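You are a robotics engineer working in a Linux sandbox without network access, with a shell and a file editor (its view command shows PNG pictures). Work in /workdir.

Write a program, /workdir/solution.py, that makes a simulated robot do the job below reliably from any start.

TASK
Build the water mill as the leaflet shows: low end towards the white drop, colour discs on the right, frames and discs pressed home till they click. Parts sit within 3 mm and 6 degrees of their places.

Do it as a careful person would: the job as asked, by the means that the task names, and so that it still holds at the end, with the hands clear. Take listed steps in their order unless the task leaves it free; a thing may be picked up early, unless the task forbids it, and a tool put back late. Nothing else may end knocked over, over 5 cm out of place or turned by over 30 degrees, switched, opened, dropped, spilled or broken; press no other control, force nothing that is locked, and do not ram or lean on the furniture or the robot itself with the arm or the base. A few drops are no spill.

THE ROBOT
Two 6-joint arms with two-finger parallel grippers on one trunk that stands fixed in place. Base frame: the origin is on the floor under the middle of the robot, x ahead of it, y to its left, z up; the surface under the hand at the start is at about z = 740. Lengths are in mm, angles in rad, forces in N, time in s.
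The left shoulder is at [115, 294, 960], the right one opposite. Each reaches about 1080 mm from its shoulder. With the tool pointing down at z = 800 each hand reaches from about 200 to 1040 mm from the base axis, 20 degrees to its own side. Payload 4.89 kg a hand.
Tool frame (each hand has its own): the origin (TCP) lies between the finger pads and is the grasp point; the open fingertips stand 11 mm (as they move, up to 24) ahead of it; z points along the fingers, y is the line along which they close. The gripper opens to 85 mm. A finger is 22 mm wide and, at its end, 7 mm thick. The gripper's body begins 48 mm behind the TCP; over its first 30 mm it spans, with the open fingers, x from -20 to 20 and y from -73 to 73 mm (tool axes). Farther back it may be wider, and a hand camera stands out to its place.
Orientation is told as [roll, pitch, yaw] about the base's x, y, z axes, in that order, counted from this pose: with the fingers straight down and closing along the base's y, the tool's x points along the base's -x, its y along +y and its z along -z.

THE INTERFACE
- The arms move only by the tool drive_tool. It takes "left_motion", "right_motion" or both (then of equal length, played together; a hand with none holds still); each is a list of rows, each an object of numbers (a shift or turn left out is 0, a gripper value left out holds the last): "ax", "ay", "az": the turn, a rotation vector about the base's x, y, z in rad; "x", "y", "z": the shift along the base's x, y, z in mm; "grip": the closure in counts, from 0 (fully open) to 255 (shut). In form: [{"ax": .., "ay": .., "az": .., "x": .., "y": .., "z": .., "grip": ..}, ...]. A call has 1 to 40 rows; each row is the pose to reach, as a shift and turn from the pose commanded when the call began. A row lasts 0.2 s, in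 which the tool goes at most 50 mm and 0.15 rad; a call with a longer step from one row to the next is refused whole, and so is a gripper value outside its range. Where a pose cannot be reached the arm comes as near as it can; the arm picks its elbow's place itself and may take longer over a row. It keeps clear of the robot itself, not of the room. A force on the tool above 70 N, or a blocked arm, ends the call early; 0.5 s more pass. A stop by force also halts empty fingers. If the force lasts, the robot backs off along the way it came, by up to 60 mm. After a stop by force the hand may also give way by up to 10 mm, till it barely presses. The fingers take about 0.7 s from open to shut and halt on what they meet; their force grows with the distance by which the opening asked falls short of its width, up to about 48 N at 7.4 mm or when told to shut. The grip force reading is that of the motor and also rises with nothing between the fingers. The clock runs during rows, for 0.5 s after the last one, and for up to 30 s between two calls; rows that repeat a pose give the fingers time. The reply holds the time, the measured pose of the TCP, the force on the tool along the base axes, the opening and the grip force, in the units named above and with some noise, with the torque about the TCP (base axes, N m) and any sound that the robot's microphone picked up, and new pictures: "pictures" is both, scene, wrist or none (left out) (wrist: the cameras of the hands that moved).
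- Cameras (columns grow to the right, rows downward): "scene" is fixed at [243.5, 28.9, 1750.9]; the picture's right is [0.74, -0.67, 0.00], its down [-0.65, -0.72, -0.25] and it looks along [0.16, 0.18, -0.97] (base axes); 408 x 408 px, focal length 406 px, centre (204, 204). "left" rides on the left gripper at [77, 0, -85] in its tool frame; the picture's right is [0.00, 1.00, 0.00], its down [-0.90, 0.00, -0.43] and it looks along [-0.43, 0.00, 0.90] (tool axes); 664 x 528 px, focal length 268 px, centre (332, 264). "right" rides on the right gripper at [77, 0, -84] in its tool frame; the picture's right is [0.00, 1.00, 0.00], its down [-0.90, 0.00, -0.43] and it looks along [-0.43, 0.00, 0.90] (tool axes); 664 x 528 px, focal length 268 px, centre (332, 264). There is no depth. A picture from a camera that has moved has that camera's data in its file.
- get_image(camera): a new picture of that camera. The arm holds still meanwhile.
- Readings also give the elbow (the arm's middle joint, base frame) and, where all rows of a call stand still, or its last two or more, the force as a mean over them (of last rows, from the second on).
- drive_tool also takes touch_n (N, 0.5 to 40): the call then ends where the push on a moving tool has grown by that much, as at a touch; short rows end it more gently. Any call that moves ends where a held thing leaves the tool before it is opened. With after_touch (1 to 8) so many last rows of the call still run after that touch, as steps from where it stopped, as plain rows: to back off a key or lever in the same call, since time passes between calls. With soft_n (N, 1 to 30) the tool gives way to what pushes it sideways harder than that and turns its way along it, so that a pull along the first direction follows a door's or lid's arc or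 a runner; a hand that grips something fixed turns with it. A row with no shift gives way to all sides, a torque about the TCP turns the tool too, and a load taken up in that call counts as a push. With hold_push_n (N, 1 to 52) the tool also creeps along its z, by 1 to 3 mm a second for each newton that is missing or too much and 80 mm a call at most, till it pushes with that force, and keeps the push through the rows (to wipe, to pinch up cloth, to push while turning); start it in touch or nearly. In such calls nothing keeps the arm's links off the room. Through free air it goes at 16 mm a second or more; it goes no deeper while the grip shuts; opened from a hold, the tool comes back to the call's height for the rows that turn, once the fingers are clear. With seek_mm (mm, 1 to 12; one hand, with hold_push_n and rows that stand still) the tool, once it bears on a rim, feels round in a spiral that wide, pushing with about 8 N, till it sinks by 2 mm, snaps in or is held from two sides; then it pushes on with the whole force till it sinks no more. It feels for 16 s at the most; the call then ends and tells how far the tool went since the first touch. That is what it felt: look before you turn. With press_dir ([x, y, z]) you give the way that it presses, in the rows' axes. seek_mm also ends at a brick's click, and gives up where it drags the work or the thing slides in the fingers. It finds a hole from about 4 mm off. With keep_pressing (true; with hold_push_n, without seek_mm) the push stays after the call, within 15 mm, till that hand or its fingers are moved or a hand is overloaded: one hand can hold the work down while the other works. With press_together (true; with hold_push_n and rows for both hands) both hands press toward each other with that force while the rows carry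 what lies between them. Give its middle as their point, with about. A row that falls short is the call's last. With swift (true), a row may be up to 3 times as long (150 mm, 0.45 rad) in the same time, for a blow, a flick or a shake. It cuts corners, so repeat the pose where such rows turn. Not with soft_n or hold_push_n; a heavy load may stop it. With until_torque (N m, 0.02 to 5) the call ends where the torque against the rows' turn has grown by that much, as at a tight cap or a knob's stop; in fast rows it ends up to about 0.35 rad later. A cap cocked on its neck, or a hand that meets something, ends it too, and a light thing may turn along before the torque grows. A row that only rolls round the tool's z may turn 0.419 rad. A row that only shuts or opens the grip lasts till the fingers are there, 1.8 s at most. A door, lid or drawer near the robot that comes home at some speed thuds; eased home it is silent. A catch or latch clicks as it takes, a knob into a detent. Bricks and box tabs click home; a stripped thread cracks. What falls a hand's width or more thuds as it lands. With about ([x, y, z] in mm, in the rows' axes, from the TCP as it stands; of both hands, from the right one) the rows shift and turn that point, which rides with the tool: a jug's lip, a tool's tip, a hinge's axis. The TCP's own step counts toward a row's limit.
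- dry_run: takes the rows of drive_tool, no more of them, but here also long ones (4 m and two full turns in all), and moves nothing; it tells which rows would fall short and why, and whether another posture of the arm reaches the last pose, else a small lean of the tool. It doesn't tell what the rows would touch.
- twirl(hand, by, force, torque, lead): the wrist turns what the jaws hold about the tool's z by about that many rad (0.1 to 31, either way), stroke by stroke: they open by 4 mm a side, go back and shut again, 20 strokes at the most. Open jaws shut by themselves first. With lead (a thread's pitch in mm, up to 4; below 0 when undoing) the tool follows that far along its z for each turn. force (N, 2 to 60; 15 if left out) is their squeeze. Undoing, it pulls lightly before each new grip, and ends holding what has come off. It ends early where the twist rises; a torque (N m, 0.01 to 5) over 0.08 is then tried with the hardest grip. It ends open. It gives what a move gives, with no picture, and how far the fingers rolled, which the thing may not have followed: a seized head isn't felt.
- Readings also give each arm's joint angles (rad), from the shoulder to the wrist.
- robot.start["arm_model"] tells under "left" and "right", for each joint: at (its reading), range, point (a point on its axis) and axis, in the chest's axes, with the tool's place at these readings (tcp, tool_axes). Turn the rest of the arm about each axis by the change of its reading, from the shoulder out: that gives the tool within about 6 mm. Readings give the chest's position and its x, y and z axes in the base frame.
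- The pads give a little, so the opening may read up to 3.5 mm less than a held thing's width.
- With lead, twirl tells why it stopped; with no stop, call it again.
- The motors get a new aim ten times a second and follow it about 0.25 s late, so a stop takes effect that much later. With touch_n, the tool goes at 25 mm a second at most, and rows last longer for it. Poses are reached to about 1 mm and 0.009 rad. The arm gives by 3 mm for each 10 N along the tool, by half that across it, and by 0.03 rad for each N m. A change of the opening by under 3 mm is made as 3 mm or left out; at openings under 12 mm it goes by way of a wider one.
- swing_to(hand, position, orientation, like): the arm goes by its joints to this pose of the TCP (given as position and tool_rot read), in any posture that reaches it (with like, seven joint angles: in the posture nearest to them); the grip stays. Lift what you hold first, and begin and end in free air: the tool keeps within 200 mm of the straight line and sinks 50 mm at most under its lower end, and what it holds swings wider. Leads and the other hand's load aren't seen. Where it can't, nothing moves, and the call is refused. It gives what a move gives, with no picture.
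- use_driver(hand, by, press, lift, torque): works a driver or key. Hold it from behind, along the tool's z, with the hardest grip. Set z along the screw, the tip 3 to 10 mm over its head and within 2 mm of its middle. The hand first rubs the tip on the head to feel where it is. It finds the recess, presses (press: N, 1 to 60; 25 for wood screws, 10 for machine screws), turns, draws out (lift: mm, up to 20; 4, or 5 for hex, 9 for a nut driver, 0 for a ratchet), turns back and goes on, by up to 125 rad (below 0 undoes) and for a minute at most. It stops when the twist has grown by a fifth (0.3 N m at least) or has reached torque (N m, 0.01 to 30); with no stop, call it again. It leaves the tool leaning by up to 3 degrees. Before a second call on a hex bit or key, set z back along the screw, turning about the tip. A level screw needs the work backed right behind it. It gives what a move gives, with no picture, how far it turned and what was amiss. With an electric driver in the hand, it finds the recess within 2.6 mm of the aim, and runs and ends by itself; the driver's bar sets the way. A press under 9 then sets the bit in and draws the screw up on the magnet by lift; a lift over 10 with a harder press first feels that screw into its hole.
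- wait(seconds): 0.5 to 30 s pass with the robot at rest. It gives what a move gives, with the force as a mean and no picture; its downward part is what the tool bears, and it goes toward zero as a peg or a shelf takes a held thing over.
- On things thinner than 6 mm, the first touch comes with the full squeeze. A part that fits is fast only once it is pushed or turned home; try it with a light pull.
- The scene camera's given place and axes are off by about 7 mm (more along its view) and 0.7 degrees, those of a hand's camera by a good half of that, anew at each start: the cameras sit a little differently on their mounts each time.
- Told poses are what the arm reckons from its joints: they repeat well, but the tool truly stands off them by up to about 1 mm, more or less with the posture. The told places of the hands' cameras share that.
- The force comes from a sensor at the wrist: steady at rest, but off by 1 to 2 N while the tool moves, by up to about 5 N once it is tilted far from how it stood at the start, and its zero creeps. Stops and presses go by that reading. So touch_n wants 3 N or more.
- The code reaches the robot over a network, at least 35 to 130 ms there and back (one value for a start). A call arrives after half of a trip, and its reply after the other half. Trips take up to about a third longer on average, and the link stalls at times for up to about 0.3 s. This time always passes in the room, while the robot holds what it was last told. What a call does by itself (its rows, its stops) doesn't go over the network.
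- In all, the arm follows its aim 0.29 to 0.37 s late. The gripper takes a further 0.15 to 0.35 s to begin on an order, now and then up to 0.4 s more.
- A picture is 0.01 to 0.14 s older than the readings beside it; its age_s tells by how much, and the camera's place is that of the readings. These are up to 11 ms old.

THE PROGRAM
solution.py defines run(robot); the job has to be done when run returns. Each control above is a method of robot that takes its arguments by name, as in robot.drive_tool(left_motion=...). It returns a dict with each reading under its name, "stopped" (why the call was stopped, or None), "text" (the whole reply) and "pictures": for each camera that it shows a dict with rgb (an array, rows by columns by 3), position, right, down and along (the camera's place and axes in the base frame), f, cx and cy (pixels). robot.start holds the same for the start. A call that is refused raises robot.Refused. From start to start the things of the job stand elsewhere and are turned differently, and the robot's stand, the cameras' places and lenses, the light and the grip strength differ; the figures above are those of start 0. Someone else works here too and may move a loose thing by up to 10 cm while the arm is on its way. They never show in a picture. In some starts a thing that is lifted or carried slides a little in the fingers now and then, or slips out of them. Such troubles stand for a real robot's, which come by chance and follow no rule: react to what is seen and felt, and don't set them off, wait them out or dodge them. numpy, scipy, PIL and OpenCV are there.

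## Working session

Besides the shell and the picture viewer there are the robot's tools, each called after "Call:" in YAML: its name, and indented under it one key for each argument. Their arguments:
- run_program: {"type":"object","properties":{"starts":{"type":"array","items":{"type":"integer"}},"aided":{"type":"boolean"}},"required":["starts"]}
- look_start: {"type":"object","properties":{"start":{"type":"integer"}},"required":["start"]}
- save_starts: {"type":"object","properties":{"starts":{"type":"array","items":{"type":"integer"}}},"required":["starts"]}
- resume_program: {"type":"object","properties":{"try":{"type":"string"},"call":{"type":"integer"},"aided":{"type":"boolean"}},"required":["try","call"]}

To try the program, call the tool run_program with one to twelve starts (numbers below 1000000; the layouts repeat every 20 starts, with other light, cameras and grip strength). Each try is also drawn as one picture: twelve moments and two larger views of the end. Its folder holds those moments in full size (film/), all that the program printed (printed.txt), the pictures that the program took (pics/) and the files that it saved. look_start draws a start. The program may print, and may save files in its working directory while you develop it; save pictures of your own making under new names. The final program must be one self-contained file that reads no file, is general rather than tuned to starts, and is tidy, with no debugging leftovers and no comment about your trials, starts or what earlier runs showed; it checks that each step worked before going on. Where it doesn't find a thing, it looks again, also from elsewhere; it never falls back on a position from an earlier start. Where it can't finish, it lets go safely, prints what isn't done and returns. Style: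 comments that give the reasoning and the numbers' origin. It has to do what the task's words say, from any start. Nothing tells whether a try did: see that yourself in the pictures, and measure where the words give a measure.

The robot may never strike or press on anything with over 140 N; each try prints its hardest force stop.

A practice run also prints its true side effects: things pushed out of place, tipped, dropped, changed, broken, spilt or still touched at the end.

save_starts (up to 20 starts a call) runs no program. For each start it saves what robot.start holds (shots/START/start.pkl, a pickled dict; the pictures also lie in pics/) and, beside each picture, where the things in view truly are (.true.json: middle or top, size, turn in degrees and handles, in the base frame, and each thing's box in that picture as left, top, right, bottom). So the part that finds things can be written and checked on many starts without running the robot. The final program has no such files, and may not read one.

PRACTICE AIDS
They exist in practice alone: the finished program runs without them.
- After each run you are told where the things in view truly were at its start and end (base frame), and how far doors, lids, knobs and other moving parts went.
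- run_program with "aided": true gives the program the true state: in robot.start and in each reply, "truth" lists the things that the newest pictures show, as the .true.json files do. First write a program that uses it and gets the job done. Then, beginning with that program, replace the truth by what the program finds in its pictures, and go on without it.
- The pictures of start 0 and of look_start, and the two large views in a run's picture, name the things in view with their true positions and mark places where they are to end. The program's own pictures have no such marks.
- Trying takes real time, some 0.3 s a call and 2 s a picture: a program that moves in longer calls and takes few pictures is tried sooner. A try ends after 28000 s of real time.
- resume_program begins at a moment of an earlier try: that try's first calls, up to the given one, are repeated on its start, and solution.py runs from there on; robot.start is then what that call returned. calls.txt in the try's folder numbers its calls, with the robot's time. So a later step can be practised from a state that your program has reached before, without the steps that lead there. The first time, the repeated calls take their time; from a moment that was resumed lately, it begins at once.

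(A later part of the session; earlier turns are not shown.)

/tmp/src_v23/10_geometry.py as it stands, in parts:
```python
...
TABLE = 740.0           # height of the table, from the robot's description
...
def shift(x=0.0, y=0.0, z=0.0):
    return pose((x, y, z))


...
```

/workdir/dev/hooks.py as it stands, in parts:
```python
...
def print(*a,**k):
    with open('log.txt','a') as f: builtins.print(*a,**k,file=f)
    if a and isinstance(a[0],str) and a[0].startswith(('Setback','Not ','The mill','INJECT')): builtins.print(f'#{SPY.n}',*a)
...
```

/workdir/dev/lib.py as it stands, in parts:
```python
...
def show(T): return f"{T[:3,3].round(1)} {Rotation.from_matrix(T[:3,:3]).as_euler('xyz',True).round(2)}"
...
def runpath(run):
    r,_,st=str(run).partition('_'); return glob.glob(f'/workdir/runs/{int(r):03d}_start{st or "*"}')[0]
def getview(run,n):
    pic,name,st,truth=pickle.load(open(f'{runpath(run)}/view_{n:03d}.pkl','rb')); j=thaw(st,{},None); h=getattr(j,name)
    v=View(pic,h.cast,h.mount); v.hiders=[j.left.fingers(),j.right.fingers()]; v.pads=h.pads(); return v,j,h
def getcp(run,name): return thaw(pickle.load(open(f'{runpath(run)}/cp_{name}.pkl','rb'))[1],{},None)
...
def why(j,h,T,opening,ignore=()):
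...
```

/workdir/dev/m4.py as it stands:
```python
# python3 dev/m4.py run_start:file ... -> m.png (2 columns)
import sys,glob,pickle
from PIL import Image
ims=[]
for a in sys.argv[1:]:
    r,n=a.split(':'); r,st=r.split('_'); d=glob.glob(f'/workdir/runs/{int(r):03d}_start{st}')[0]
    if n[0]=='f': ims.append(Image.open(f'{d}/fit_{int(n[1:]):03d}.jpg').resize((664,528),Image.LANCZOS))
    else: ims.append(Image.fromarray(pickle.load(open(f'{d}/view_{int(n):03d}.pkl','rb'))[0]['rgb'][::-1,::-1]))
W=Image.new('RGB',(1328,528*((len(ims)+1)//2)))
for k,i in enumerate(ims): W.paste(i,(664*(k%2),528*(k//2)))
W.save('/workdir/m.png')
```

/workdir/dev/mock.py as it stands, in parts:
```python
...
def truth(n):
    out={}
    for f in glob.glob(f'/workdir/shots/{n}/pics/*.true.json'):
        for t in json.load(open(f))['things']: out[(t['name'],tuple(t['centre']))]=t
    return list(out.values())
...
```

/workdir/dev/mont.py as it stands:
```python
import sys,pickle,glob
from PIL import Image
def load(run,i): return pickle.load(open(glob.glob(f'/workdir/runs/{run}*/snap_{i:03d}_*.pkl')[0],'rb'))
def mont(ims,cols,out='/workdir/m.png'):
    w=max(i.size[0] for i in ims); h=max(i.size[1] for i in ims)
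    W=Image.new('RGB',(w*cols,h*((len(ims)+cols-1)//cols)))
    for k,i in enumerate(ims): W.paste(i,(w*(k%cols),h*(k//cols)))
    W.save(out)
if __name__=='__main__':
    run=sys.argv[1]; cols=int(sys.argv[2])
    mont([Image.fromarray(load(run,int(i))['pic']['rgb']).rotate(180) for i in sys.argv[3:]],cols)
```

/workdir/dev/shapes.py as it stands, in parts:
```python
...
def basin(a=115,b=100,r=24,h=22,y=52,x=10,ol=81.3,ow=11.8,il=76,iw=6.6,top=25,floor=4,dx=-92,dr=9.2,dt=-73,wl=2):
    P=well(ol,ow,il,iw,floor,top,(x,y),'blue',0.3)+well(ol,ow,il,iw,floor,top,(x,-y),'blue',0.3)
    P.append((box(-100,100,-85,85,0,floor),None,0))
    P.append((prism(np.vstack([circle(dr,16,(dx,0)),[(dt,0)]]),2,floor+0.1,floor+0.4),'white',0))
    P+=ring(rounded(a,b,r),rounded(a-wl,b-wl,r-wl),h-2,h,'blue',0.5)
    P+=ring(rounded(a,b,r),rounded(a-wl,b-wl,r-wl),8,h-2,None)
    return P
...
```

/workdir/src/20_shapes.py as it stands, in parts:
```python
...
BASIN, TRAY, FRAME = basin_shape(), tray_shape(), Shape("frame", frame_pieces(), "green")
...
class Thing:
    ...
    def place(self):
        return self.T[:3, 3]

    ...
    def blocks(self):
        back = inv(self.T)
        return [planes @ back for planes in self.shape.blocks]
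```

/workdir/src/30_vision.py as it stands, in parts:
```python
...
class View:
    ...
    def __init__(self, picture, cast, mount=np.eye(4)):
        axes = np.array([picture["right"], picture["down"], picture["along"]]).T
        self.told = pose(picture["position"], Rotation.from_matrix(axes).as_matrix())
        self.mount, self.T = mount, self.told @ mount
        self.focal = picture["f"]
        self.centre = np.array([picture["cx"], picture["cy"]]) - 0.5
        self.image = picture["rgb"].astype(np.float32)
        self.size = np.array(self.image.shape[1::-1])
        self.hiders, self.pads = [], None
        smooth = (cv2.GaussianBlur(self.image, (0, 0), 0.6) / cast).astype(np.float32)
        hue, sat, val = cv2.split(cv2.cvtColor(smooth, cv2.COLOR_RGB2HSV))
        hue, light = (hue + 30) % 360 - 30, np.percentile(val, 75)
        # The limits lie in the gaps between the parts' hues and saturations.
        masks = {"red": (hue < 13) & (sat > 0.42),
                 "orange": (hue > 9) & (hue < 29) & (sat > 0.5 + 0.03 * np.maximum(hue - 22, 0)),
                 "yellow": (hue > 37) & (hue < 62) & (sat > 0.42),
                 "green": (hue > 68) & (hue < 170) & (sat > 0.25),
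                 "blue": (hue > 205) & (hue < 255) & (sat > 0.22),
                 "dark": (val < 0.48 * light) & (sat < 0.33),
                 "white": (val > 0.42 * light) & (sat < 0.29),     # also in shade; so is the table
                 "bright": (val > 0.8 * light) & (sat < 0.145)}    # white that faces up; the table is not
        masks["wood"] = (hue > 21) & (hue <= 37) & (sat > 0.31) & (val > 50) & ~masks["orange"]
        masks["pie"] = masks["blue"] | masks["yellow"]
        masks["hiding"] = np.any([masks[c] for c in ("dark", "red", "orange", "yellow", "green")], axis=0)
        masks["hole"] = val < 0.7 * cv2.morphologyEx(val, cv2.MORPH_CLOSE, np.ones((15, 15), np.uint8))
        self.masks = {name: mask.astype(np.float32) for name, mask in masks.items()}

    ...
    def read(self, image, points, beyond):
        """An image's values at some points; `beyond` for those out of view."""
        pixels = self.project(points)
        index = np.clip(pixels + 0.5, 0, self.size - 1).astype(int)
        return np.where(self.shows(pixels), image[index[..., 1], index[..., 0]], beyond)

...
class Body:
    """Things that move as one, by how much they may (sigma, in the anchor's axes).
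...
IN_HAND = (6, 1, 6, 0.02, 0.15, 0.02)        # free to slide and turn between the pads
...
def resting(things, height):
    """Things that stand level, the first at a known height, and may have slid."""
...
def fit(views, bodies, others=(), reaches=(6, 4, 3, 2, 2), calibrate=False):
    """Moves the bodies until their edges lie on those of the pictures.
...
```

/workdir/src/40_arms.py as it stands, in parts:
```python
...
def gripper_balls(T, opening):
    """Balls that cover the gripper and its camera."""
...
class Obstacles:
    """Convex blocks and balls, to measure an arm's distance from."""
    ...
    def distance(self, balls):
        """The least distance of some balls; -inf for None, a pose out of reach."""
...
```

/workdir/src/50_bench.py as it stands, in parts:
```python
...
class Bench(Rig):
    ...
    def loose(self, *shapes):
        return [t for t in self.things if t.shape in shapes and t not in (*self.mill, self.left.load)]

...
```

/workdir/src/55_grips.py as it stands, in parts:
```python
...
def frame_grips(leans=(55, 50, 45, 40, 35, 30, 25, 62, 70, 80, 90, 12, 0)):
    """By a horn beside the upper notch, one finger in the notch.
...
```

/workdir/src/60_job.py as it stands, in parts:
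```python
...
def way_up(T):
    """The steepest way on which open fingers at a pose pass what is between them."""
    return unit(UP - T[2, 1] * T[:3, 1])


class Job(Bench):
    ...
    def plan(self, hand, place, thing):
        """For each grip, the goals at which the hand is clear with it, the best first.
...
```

```bash
cd /workdir && sed -i 's/"green": (hue > 68) & (hue < 170) & (sat > 0.25),/"green": (hue > 68) \& (hue < 200) \& (sat > 0.2),       # teal where it mirrors the basin/' src/30_vision.py && cat > /tmp/a.py <<'EOF'
exec(open('/workdir/dev/lib.py').read())
import os
for run,ns in (('27_20',(104,106,109)),('27_22',(128,130,133))):
  for n in ns:
    v,j,h=getview(run,n)
    for reaches in ((8,6,4,3,2,2),(3,2,2)):
        v,j,h=getview(run,n)
        held,mill=Body([h.load],h.T,IN_HAND),resting(j.mill,TABLE)
        fit([v],[held,mill],j.things,reaches); print(run,n,f'{held.support:.2f} {mill.support:.2f}',show(j.basin.T),show(inv(j.basin.T)@h.load.T))
for run in ('27_20','27_25','27_27','27_29'):
    cp=sorted(glob.glob(runpath(run)+'/cp_*'))[-1][-7:-4]; j=getcp(run,cp); h=j.left
    t=j.loose(FRAME)[0]; place=j.places[1]; plans=j.plan(h,place,t)
    print(run,show(t.T),len(plans),'of',len(place.grips))
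    itself=Obstacles(t.blocks())
    for g in frame_grips((0,25,45,55,70,90,105,120,135)):
        tool=t.T@g.T
        if tool[2,2]<-0.3:
            print('  ',f'x{g.T[0,3]:.0f} lean {np.degrees(np.arccos(-g.T[2,2])):.0f} y{g.T[1,2]:+.1f} cam{g.T[2,0]:+.1f}',tool[:3,2].round(2),'plan' if any(np.allclose(g.T,p.T) for p in plans) else '    ',
                  [why(j,h,shift(*way_up(tool)*r)@tool,g.opening,[t]) for r in (0,45)],f'{itself.distance(gripper_balls(tool,g.opening)):.1f}')
EOF
python3 /tmp/a.py
```

```text
27_20 104 0.95 0.56 [513.4 162.8 739.9] [-0.01  0.   -0.59] [ 9.6 53.8 43.9] [0.12 0.33 0.29]
27_20 104 0.95 0.62 [513.1 164.5 739.7] [-0.16 -0.06 -0.21] [10.3 51.9 44.2] [ 0.27  0.42 -0.07]
27_20 106 0.96 0.62 [512.8 164.7 739.6] [-0.16 -0.21 -0.35] [13.8 50.6 31.2] [ 0.46 -0.09 -0.37]
27_20 106 0.93 0.53 [512.8 161.6 739.8] [ 0.07  0.05 -0.99] [13.1 53.8 30.6] [ 0.19 -0.3   0.28]
27_20 109 0.90 0.54 [512.4 164.8 739.5] [-0.16 -0.21 -0.45] [13.9 49.6 25.6] [-0.07 -0.01 -0.34]
27_20 109 0.87 0.68 [512.5 162.  739.9] [ 0.05  0.06 -1.05] [13.5 52.6 24.7] [-0.28 -0.36  0.33]
27_22 128 0.90 0.81 [621.  366.2 738.7] [-0.04 -0.07 -0.6 ] [11.4 53.2 44.9] [-0.12 -0.05  0.13]
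27_22 128 0.87 0.69 [620.5 366.2 739. ] [-0.01 -0.05 -0.46] [12.  53.2 44.4] [-0.16 -0.05 -0.  ]
27_22 130 0.83 0.68 [620.8 364.3 739. ] [ 0.1  -0.   -1.18] [11.7 54.1 29.5] [-0.35 -0.11  0.7 ]
27_22 130 0.83 0.66 [620.5 366.2 738.9] [-0.06 -0.07 -0.61] [12.7 52.3 29.9] [-0.05 -0.12  0.16]
27_22 133 0.90 0.89 [621.1 365.2 738.8] [-0.04 -0.07 -1.18] [12.  52.7  8.7] [ 0.08 -0.26  0.16]
27_22 133 0.90 0.83 [620.7 365.6 739. ] [-0.02 -0.17 -1.12] [12.4 52.2  8.3] [ 0.02 -0.11  0.11]
27_20 [524.2 209.9 766.4] [-71.11  -0.32  -0.49] 54 of 104
   x-2 lean 0 y+0.0 cam+0.0 [-0.01 -0.95 -0.32] plan ['-166:w1-room1', '-166:w1-room1'] 0.3
   x-2 lean 0 y+0.0 cam+0.0 [-0.01 -0.95 -0.32] plan ['-166:w1-room1', '-166:w1-room1'] 0.3
   x-2 lean 0 y+0.0 cam+0.0 [-0.01 -0.95 -0.32] plan ['-171:w1-room1', '-171:w1-room1'] 0.2
   x-2 lean 0 y+0.0 cam+0.0 [-0.01 -0.95 -0.32] plan ['-171:w1-room1', '-171:w1-room1'] 0.2
   x-2 lean 25 y+0.4 cam-0.4 [-0.   -0.72 -0.69] plan ['-99:w1-room1', '-99:w1-room1'] 0.2
   x-2 lean 25 y+0.4 cam+0.4 [-0.   -0.72 -0.69] plan ['-99:w1-room1', '-99:w1-room1'] 0.2
   x-2 lean 45 y+0.7 cam-0.7 [ 0.   -0.44 -0.9 ] plan ['-43:w1-room1', '-43:w1-room1'] 0.6
   x-2 lean 45 y+0.7 cam+0.7 [ 0.   -0.44 -0.9 ] plan ['-43:w1-room1', '-43:w1-room1'] 0.6
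   x-2 lean 55 y+0.8 cam+0.8 [ 0.   -0.28 -0.96] plan ['-13:w1-room1', '-13:w1-room1'] 0.2
   x-2 lean 55 y+0.8 cam-0.8 [ 0.   -0.28 -0.96] plan ['-13:w1-room1', '-13:w1-room1'] 0.2
   x-2 lean 70 y+0.9 cam+0.9 [ 0.01 -0.02 -1.  ]      ['15:finger-bridge', '37:w1-room1'] 0.2
   x-2 lean 70 y+0.9 cam-0.9 [ 0.01 -0.02 -1.  ]      ['15:finger-bridge', '37:w1-room1'] 0.2
   x-2 lean 90 y+1.0 cam+1.0 [ 0.01  0.32 -0.95]      ['11:finger-bridge', '56:finger-bridge'] 0.3
   x-2 lean 90 y+1.0 cam-1.0 [ 0.01  0.32 -0.95]      ['11:finger-bridge', '56:finger-bridge'] 0.3
   x-2 lean 105 y+1.0 cam+1.0 [ 0.01  0.56 -0.83]      ['10:finger-bridge', '55:finger-bridge'] 0.2
   x-2 lean 105 y+1.0 cam-1.0 [ 0.01  0.56 -0.83]      ['10:finger-bridge', '55:finger-bridge'] 0.2
   x-2 lean 120 y+0.9 cam+0.9 [ 0.01  0.75 -0.66]      ['11:finger-bridge', '37:w2-frame'] 0.2
   x-2 lean 120 y+0.9 cam-0.9 [ 0.01  0.75 -0.66]      ['11:finger-bridge', '37:w2-frame'] 0.2
   x-2 lean 135 y+0.7 cam+0.7 [ 0.01  0.9  -0.44]      ['-20:w3-frame', '7:w2-frame'] 0.1
   x-2 lean 135 y+0.7 cam-0.7 [ 0.01  0.9  -0.44]      ['-20:w3-frame', '7:w2-frame'] 0.1
   x50 lean 0 y+0.0 cam+0.0 [-0.01 -0.95 -0.32] plan ['-169:w1-room1', '-169:w1-room1'] 0.2
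   x50 lean 0 y+0.0 cam+0.0 [-0.01 -0.95 -0.32] plan ['-169:w1-room1', '-169:w1-room1'] 0.2
   x50 lean 0 y+0.0 cam+0.0 [-0.01 -0.95 -0.32] plan ['-174:w1-room1', '-174:w1-room1'] 0.2
   x50 lean 0 y+0.0 cam+0.0 [-0.01 -0.95 -0.32] plan ['-174:w1-room1', '-174:w1-room1'] 0.2
   x50 lean 25 y+0.4 cam-0.4 [-0.   -0.72 -0.69] plan ['-104:w1-room1', '-104:w1-room1'] 0.2
   x50 lean 25 y+0.4 cam+0.4 [-0.   -0.72 -0.69] plan ['-104:w1-room1', '-104:w1-room1'] 0.2
   x50 lean 45 y+0.7 cam-0.7 [ 0.   -0.44 -0.9 ]      ['-48:w1-room1', '-48:w1-room1'] 0.7
   x50 lean 45 y+0.7 cam+0.7 [ 0.   -0.44 -0.9 ] plan ['-48:w1-room1', '-48:w1-room1'] 0.7
   x50 lean 55 y+0.8 cam+0.8 [ 0.   -0.28 -0.96]      ['-17:w1-room1', '-17:w1-room1'] 0.2
   x50 lean 55 y+0.8 cam-0.8 [ 0.   -0.28 -0.96]      ['-17:w1-room1', '-17:w1-room1'] 0.2
   x50 lean 70 y+0.9 cam+0.9 [ 0.01 -0.02 -1.  ]      ['16:finger-bridge', '28:finger-room4'] 0.2
   x50 lean 70 y+0.9 cam-0.9 [ 0.01 -0.02 -1.  ]      ['16:finger-bridge', '28:finger-room4'] 0.2
   x50 lean 90 y+1.0 cam+1.0 [ 0.01  0.32 -0.95]      ['11:finger-bridge', '28:finger-room4'] 0.2
   x50 lean 90 y+1.0 cam-1.0 [ 0.01  0.32 -0.95]      ['11:finger-bridge', '28:finger-room4'] 0.2
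   x50 lean 105 y+1.0 cam+1.0 [ 0.01  0.56 -0.83]      ['11:finger-bridge', '27:finger-room4'] 0.2
   x50 lean 105 y+1.0 cam-1.0 [ 0.01  0.56 -0.83]      ['11:finger-bridge', '27:finger-room4'] 0.2
   x50 lean 120 y+0.9 cam+0.9 [ 0.01  0.75 -0.66]      ['12:finger-bridge', '19:w3-frame'] 0.2
   x50 lean 120 y+0.9 cam-0.9 [ 0.01  0.75 -0.66]      ['12:finger-bridge', '19:w3-frame'] 0.2
   x50 lean 135 y+0.7 cam+0.7 [ 0.01  0.9  -0.44]      ['-32:w2-frame', '11:w3-frame'] 0.2
   x50 lean 135 y+0.7 cam-0.7 [ 0.01  0.9  -0.44]      ['-32:w2-frame', '11:w3-frame'] -0.1
27_25 [575.6 468.7 768.5] [-89.96   0.17 -51.89] 58 of 104
   x-2 lean 25 y+0.4 cam-0.4 [-0.71 -0.56 -0.42] plan ['IK', 'IK'] 0.3
   x-2 lean 25 y+0.4 cam+0.4 [-0.71 -0.56 -0.42] plan ['IK', 'IK'] 0.3
   x-2 lean 45 y+0.7 cam-0.7 [-0.56 -0.43 -0.71] plan ['-248:w1-room1', '-247:w1-room1'] 0.6
   x-2 lean 45 y+0.7 cam+0.7 [-0.56 -0.43 -0.71] plan ['roll-3.0', 'roll-3.0'] 0.6
   x-2 lean 55 y+0.8 cam+0.8 [-0.45 -0.35 -0.82] plan ['roll-3.0', 'roll-3.0'] 0.2
   x-2 lean 55 y+0.8 cam-0.8 [-0.45 -0.35 -0.82] plan ['-222:w1-room1', '-222:w1-room1'] 0.2
   x-2 lean 70 y+0.9 cam+0.9 [-0.27 -0.21 -0.94]      ['-180:w1-room1', '-180:w1-room1'] 0.2
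   x-2 lean 70 y+0.9 cam-0.9 [-0.27 -0.21 -0.94]      ['-180:w1-room1', '-180:w1-room1'] 0.2
   x-2 lean 90 y+1.0 cam+1.0 [-0.  0. -1.]      ['-127:w1-room1', '-127:w1-room1'] 0.3
   x-2 lean 90 y+1.0 cam-1.0 [-0.  0. -1.]      ['-127:w1-room1', '-127:w1-room1'] 0.3
   x-2 lean 105 y+1.0 cam+1.0 [ 0.2   0.16 -0.97]      ['-91:w1-room1', '-91:w1-room1'] 0.2
   x-2 lean 105 y+1.0 cam-1.0 [ 0.2   0.16 -0.97]      ['-91:w1-room1', '-91:w1-room1'] 0.2
   x-2 lean 120 y+0.9 cam+0.9 [ 0.39  0.31 -0.87]      ['-60:w1-room1', '-60:w1-room1'] 0.3
   x-2 lean 120 y+0.9 cam-0.9 [ 0.39  0.31 -0.87]      ['-60:w1-room1', '-60:w1-room1'] 0.3
   x-2 lean 135 y+0.7 cam+0.7 [ 0.56  0.44 -0.71]      ['-36:w1-room1', '-36:w1-room1'] 0.1
   x-2 lean 135 y+0.7 cam-0.7 [ 0.56  0.44 -0.71]      ['-36:w1-room1', '-36:w1-room1'] 0.1
   x50 lean 25 y+0.4 cam-0.4 [-0.71 -0.56 -0.42] plan ['IK', 'IK'] 0.2
   x50 lean 25 y+0.4 cam+0.4 [-0.71 -0.56 -0.42] plan ['IK', 'IK'] 0.2
   x50 lean 45 y+0.7 cam-0.7 [-0.56 -0.43 -0.71]      ['-213:w1-room1', '-213:w1-room1'] 0.7
   x50 lean 45 y+0.7 cam+0.7 [-0.56 -0.43 -0.71] plan ['-213:w1-room1', '-213:w1-room1'] 0.7
   x50 lean 55 y+0.8 cam+0.8 [-0.45 -0.35 -0.82]      ['-189:w1-room1', '-189:w1-room1'] 0.2
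   x50 lean 55 y+0.8 cam-0.8 [-0.45 -0.35 -0.82]      ['-189:w1-room1', '-189:w1-room1'] 0.2
   x50 lean 70 y+0.9 cam+0.9 [-0.27 -0.21 -0.94]      ['-149:w1-room1', '-149:w1-room1'] 0.2
   x50 lean 70 y+0.9 cam-0.9 [-0.27 -0.21 -0.94]      ['-149:w1-room1', '-149:w1-room1'] 0.2
   x50 lean 90 y+1.0 cam+1.0 [-0.  0. -1.]      ['-98:w1-room1', '-97:w1-room1'] 0.2
   x50 lean 90 y+1.0 cam-1.0 [-0.  0. -1.]      ['-98:w1-room1', '-97:w1-room1'] 0.2
   x50 lean 105 y+1.0 cam+1.0 [ 0.2   0.16 -0.97]      ['-62:w1-room1', '-62:w1-room1'] 0.2
   x50 lean 105 y+1.0 cam-1.0 [ 0.2   0.16 -0.97]      ['-62:w1-room1', '-62:w1-room1'] 0.2
   x50 lean 120 y+0.9 cam+0.9 [ 0.39  0.31 -0.87]      ['-32:w1-room1', '-32:w1-room1'] 0.2
   x50 lean 120 y+0.9 cam-0.9 [ 0.39  0.31 -0.87]      ['-32:w1-room1', '-32:w1-room1'] 0.2
   x50 lean 135 y+0.7 cam+0.7 [ 0.56  0.44 -0.71]      ['-29:finger-room5', '-26:finger-room5'] 0.2
   x50 lean 135 y+0.7 cam-0.7 [ 0.56  0.44 -0.71]      ['-29:finger-room5', '-26:finger-room5'] -0.1
27_27 [482.4 362.2 804.9] [107.27  -8.66  26.36] 60 of 104
   x-2 lean 45 y-0.7 cam-0.7 [-0.33  0.82 -0.46] plan ['-47:w2-room6', '-38:w2-room6'] 0.6
   x-2 lean 45 y-0.7 cam+0.7 [-0.33  0.82 -0.46] plan ['-47:w2-room6', '-38:w2-room6'] 0.6
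   x-2 lean 55 y-0.8 cam+0.8 [-0.27  0.75 -0.6 ]      ['-30:w2-room6', '-20:w2-room6'] 0.2
   x-2 lean 55 y-0.8 cam-0.8 [-0.27  0.75 -0.6 ]      ['-30:w2-room6', '-20:w2-room6'] 0.2
   x-2 lean 70 y-0.9 cam+0.9 [-0.16  0.6  -0.79]      ['-36:body-frame', '-34:body-frame'] 0.2
   x-2 lean 70 y-0.9 cam-0.9 [-0.16  0.6  -0.79]      ['-36:body-frame', '-34:body-frame'] 0.2
   x-2 lean 90 y-1.0 cam+1.0 [-0.    0.33 -0.94]      ['-40:w3-frame', '-32:w3-frame'] 0.2
   x-2 lean 90 y-1.0 cam-1.0 [-0.    0.33 -0.94]      ['-40:w3-frame', '-32:w3-frame'] 0.2
   x-2 lean 105 y-1.0 cam+1.0 [ 0.12  0.1  -0.99]      ['-21:cam-frame', '-9:cam-frame'] 0.2
   x-2 lean 105 y-1.0 cam-1.0 [ 0.12  0.1  -0.99]      ['-8:w3-frame', '-8:w3-frame'] 0.2
   x-2 lean 120 y-0.9 cam+0.9 [ 0.23 -0.13 -0.96]      ['-24:cam-frame', '-11:cam-frame'] 0.2
   x-2 lean 120 y-0.9 cam-0.9 [ 0.23 -0.13 -0.96]      ['17:finger-room0', '17:finger-frame'] 0.2
   x-2 lean 135 y-0.7 cam+0.7 [ 0.33 -0.36 -0.88]      ['1:cam-frame', '11:cam-frame'] 0.1
   x-2 lean 135 y-0.7 cam-0.7 [ 0.33 -0.36 -0.88]      ['14:cam-bridge', '26:finger-frame'] 0.1
   x50 lean 45 y-0.7 cam-0.7 [-0.33  0.82 -0.46] plan ['-89:w3-room6', '-82:w2-room6'] 0.7
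   x50 lean 45 y-0.7 cam+0.7 [-0.33  0.82 -0.46] plan ['-89:w3-room6', '-82:w2-room6'] 0.7
   x50 lean 55 y-0.8 cam+0.8 [-0.27  0.75 -0.6 ]      ['-69:w3-room6', '-65:w2-room6'] 0.2
   x50 lean 55 y-0.8 cam-0.8 [-0.27  0.75 -0.6 ]      ['-69:w3-room6', '-65:w2-room6'] 0.2
   x50 lean 70 y-0.9 cam+0.9 [-0.16  0.6  -0.79]      ['-33:w2-room4', '-27:w2-room6'] 0.2
   x50 lean 70 y-0.9 cam-0.9 [-0.16  0.6  -0.79]      ['-33:w2-room4', '-27:w2-room6'] 0.2
   x50 lean 90 y-1.0 cam+1.0 [-0.    0.33 -0.94]      ['-23:w3-frame', '-12:w3-frame'] 0.2
   x50 lean 90 y-1.0 cam-1.0 [-0.    0.33 -0.94]      ['-23:w3-frame', '-12:w3-frame'] 0.2
   x50 lean 105 y-1.0 cam+1.0 [ 0.12  0.1  -0.99]      ['-5:finger-room4', '5:finger-room4'] 0.2
   x50 lean 105 y-1.0 cam-1.0 [ 0.12  0.1  -0.99]      ['-5:finger-room4', '5:finger-room4'] 0.2
   x50 lean 120 y-0.9 cam+0.9 [ 0.23 -0.13 -0.96]      ['2:cam-frame', '12:cam-frame'] 0.2
   x50 lean 120 y-0.9 cam-0.9 [ 0.23 -0.13 -0.96]      ['3:finger-room4', '13:finger-room4'] 0.2
   x50 lean 135 y-0.7 cam+0.7 [ 0.33 -0.36 -0.88]      ['10:finger-room4', '19:cam-frame'] 0.2
   x50 lean 135 y-0.7 cam-0.7 [ 0.33 -0.36 -0.88]      ['9:cam-bridge', '20:finger-room4'] -0.1
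27_29 [464.1 274.7 783.1] [-93.38 -12.72  11.26] 76 of 104
   x-2 lean 25 y+0.4 cam-0.4 [ 0.26 -0.9  -0.36] plan ['-144:w1-room1', '-140:w1-room1'] 0.2
   x-2 lean 25 y+0.4 cam+0.4 [ 0.26 -0.9  -0.36] plan ['roll-3.0', 'roll-3.0'] 0.2
   x-2 lean 45 y+0.7 cam-0.7 [ 0.29 -0.7  -0.65] plan ['-75:w1-room1', '-70:w1-room1'] 0.6
   x-2 lean 45 y+0.7 cam+0.7 [ 0.29 -0.7  -0.65] plan ['-75:w1-room1', '-70:w1-room1'] 0.6
   x-2 lean 55 y+0.8 cam+0.8 [ 0.29 -0.58 -0.76] plan ['-44:w1-room1', '-39:w1-room1'] 0.2
   x-2 lean 55 y+0.8 cam-0.8 [ 0.29 -0.58 -0.76] plan ['-44:w1-room1', '-39:w1-room1'] 0.2
   x-2 lean 70 y+0.9 cam+0.9 [ 0.28 -0.35 -0.9 ] plan ['IK', 'IK'] 0.2
   x-2 lean 70 y+0.9 cam-0.9 [ 0.28 -0.35 -0.9 ] plan ['IK', 'IK'] 0.2
   x-2 lean 90 y+1.0 cam+1.0 [ 0.23 -0.01 -0.97] plan ['IK', 'IK'] 0.2
   x-2 lean 90 y+1.0 cam-1.0 [ 0.23 -0.01 -0.97]      ['IK', 'IK'] 0.2
   x-2 lean 105 y+1.0 cam+1.0 [ 0.17  0.24 -0.96]      ['IK', 'IK'] 0.3
   x-2 lean 105 y+1.0 cam-1.0 [ 0.17  0.24 -0.96]      ['IK', 'IK'] 0.3
   x-2 lean 120 y+0.9 cam+0.9 [ 0.11  0.48 -0.87]      ['9:finger-disc', '51:finger-disc'] 0.2
   x-2 lean 120 y+0.9 cam-0.9 [ 0.11  0.48 -0.87]      ['9:finger-disc', '51:finger-disc'] 0.2
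   x-2 lean 135 y+0.7 cam+0.7 [ 0.03  0.68 -0.73]      ['10:finger-disc', '52:finger-disc'] 0.1
   x-2 lean 135 y+0.7 cam-0.7 [ 0.03  0.68 -0.73]      ['10:finger-disc', '47:cam-bridge'] 0.1
   x50 lean 25 y+0.4 cam-0.4 [ 0.26 -0.9  -0.36] plan ['-162:w1-room1', '-158:w1-room1'] 0.2
   x50 lean 25 y+0.4 cam+0.4 [ 0.26 -0.9  -0.36] plan ['-162:w1-room1', '-158:w1-room1'] 0.2
   x50 lean 45 y+0.7 cam-0.7 [ 0.29 -0.7  -0.65] plan ['-96:w1-room1', '-92:w1-room1'] 0.7
   x50 lean 45 y+0.7 cam+0.7 [ 0.29 -0.7  -0.65] plan ['-96:w1-room1', '-92:w1-room1'] 0.7
   x50 lean 55 y+0.8 cam+0.8 [ 0.29 -0.58 -0.76] plan ['-67:w1-room1', '-63:w1-room1'] 0.2
   x50 lean 55 y+0.8 cam-0.8 [ 0.29 -0.58 -0.76] plan ['-67:w1-room1', '-63:w1-room1'] 0.2
   x50 lean 70 y+0.9 cam+0.9 [ 0.28 -0.35 -0.9 ] plan ['-28:w1-room1', '-24:w1-room1'] 0.2
   x50 lean 70 y+0.9 cam-0.9 [ 0.28 -0.35 -0.9 ] plan ['-28:w1-room1', '-24:w1-room1'] 0.2
   x50 lean 90 y+1.0 cam+1.0 [ 0.23 -0.01 -0.97]      ['18:finger-rack', '22:w1-room1'] 0.2
   x50 lean 90 y+1.0 cam-1.0 [ 0.23 -0.01 -0.97]      ['18:finger-rack', '22:w1-room1'] 0.2
   x50 lean 105 y+1.0 cam+1.0 [ 0.17  0.24 -0.96]      ['18:finger-rack', '48:finger-bridge'] 0.2
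   x50 lean 105 y+1.0 cam-1.0 [ 0.17  0.24 -0.96]      ['18:finger-rack', '48:finger-bridge'] 0.2
   x50 lean 120 y+0.9 cam+0.9 [ 0.11  0.48 -0.87]      ['18:finger-rack', '48:finger-bridge'] 0.2
   x50 lean 120 y+0.9 cam-0.9 [ 0.11  0.48 -0.87]      ['18:finger-rack', '48:finger-bridge'] 0.2
   x50 lean 135 y+0.7 cam+0.7 [ 0.03  0.68 -0.73]      ['18:finger-rack', '47:finger-bridge'] 0.2
   x50 lean 135 y+0.7 cam-0.7 [ 0.03  0.68 -0.73]      ['12:cam-bridge', '42:cam-bridge'] -0.1
```

```bash
cd /workdir && cat > /tmp/a.py <<'EOF'
import sys; sys.argv=['x']
src=open('/workdir/dev/mock.py').read().split("if __name__")[0]; exec(src)
for n in range(20):
    T={t['name']:t for t in truth(n)}
    b=np.array(T['mill basin']['centre']); L=T.get('water mill leaflet')
    ft=T.get('frame tray'); wt=T.get('wheel tray')
    print(n,b[:2].round(),'ftray',ft and (np.array(ft['centre'])-b)[:2].round(),'wtray',wt and (np.array(wt['centre'])-b)[:2].round(),'leaf',L and ((np.array(L['centre'])-b)[:2].round(),L['yaw'],L['size']))
EOF
python3 /tmp/a.py; for f in runs/025_start*/log.txt runs/027_start*/log.txt; do echo "$f $(grep -E 'fit basin|touch_n.: 5' $f | awk '/fit basin/{printf "n%s(%s) ", $6,$4} /touch_n/{printf "| "}' | cut -c1-200)"; done
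```

```text
0 [511. 165.] ftray [-23. 261.] wtray [   1. -261.] leaf (array([313.,  25.]), -92.0, [420.0, 193.0, 265.0])
1 [552. 149.] ftray [ 72. 276.] wtray [  49. -269.] leaf None
2 [621. 365.] ftray [ -8. 261.] wtray [  -3. -288.] leaf None
3 [576. 363.] ftray [ 16. 266.] wtray [  81. -262.] leaf None
4 [568. 155.] ftray [ 26. 250.] wtray [  -7. -253.] leaf None
5 [518. 155.] ftray [ 26. 265.] wtray [  42. -258.] leaf (array([348., -54.]), -90.0, [420.0, 193.0, 265.0])
6 [750. 197.] ftray [-17. 260.] wtray [  53. -267.] leaf None
7 [491. 226.] ftray [ -7. 261.] wtray [ -44. -286.] leaf (array([ 331., -104.]), -90.0, [420.0, 193.0, 265.0])
8 [450. 143.] ftray [ 68. 266.] wtray [  23. -262.] leaf (array([351., -34.]), -88.0, [420.0, 193.0, 265.0])
9 [526. 151.] ftray [-10. 278.] wtray [ -33. -255.] leaf (array([338.,  20.]), -94.0, [420.0, 193.0, 265.0])
10 [604. 153.] ftray [-14. 261.] wtray [ -19. -262.] leaf None
11 [616. 354.] ftray [-38. 266.] wtray [  40. -266.] leaf None
12 [560. 207.] ftray [-24. 282.] wtray [ -70. -279.] leaf (array([282., -66.]), -100.0, [420.0, 193.0, 265.0])
13 [638. 358.] ftray [-45. 282.] wtray [ -35. -264.] leaf None
14 [735. 357.] ftray None wtray [ -59. -259.] leaf None
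15 [687. 301.] ftray [-20. 270.] wtray [ -65. -272.] leaf None
16 [555. 205.] ftray [  8. 266.] wtray [  10. -268.] leaf None
17 [418. 255.] ftray [-14. 269.] wtray [  -6. -260.] leaf (array([306.,  72.]), -84.0, [420.0, 193.0, 265.0])
18 [537. 165.] ftray [-31. 270.] wtray [ -65. -272.] leaf (array([306., -67.]), -101.0, [420.0, 193.0, 265.0])
19 [394. 146.] ftray [ -9. 273.] wtray [  18. -264.] leaf (array([348., -79.]), -80.0, [420.0, 193.0, 265.0])
runs/025_start11/log.txt n2367(0.91) n413(0.85) n393(0.81) | n436(0.79) n364(0.88) n1809(0.87) n1350(0.91) n105(0.00) n105(0.00) 
runs/025_start15/log.txt n2364(0.95) n424(0.83) n417(0.83) | n463(0.81) n442(0.88) n262(0.35) n263(0.36) n1820(0.90) n1336(0.94) 
runs/025_start17/log.txt n2329(0.94) n368(0.76) n408(0.78) | n429(0.79) n371(0.83) n274(0.19) n273(0.19) n1874(0.86) n1417(0.88) n295(0.15) n294(0.15) 
runs/025_start4/log.txt n2410(0.93) n1789(0.95) 
runs/027_start20/log.txt n2320(0.92) n1210(0.89) n45(0.89) n118(0.87) | n141(0.94) n28(0.96) n1935(0.90) n72(0.56) n56(0.50) | n68(0.46) n67(0.45) n1533(0.91) n1330(0.89) n1328(0.89) n1330(0.88) 
runs/027_start22/log.txt n2408(0.92) n1754(0.90) n57(0.93) n60(0.85) | n60(0.88) n60(0.90) | n63(0.86) n59(0.85) | n61(0.89) n69(0.84) n1947(0.84) n99(0.81) n84(0.85) | n72(0.89) n50(0.02) 
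runs/027_start23/log.txt n2338(0.95) n1136(0.95) n78(0.92) n60(0.85) | n61(0.82) n68(0.81) n1975(0.91) n79(0.95) n68(0.75) | n66(0.83) n74(0.46) 
runs/027_start25/log.txt n2319(0.94) n1691(0.95) n396(0.90) n382(0.87) | n395(0.93) n383(0.93) n1864(0.92) n1861(0.92) n1831(0.92) n1859(0.93) n1860(0.92) 
runs/027_start27/log.txt n2404(0.92) n1705(0.94) n402(0.95) n388(0.94) | n395(0.95) n390(0.95) n1198(0.82) n1164(0.82) n1155(0.82) n1159(0.82) n1168(0.82) 
runs/027_start29/log.txt n2412(0.95) n1568(0.93) n1884(0.94) n1837(0.93) n1833(0.94) n1825(0.94) n1842(0.93) 
```

```bash
cd /workdir && grep -B3 -E 'fit basin.*n (396|402|395) ' runs/027_start25/log.txt | grep -E 'look' ; grep -B3 -E 'fit basin.*n (413|436) ' runs/025_start11/log.txt | grep look;  grep -B3 -E 'fit basin.*n (57|61) ' runs/027_start22/log.txt | grep look
```

```text
#55 look left
#60 look left
#26 look left
#31 look left
#64 look left
#79 look left
```

```bash
cd /workdir && python3 dev/m4.py 27_25:f60 25_11:f31 27_22:f64 27_22:f79; sed -n '/^#60 look/,/^#82/p' runs/027_start22/log.txt | grep -E "fit|touch" | cut -c1-150
```

```text
(no output)
```

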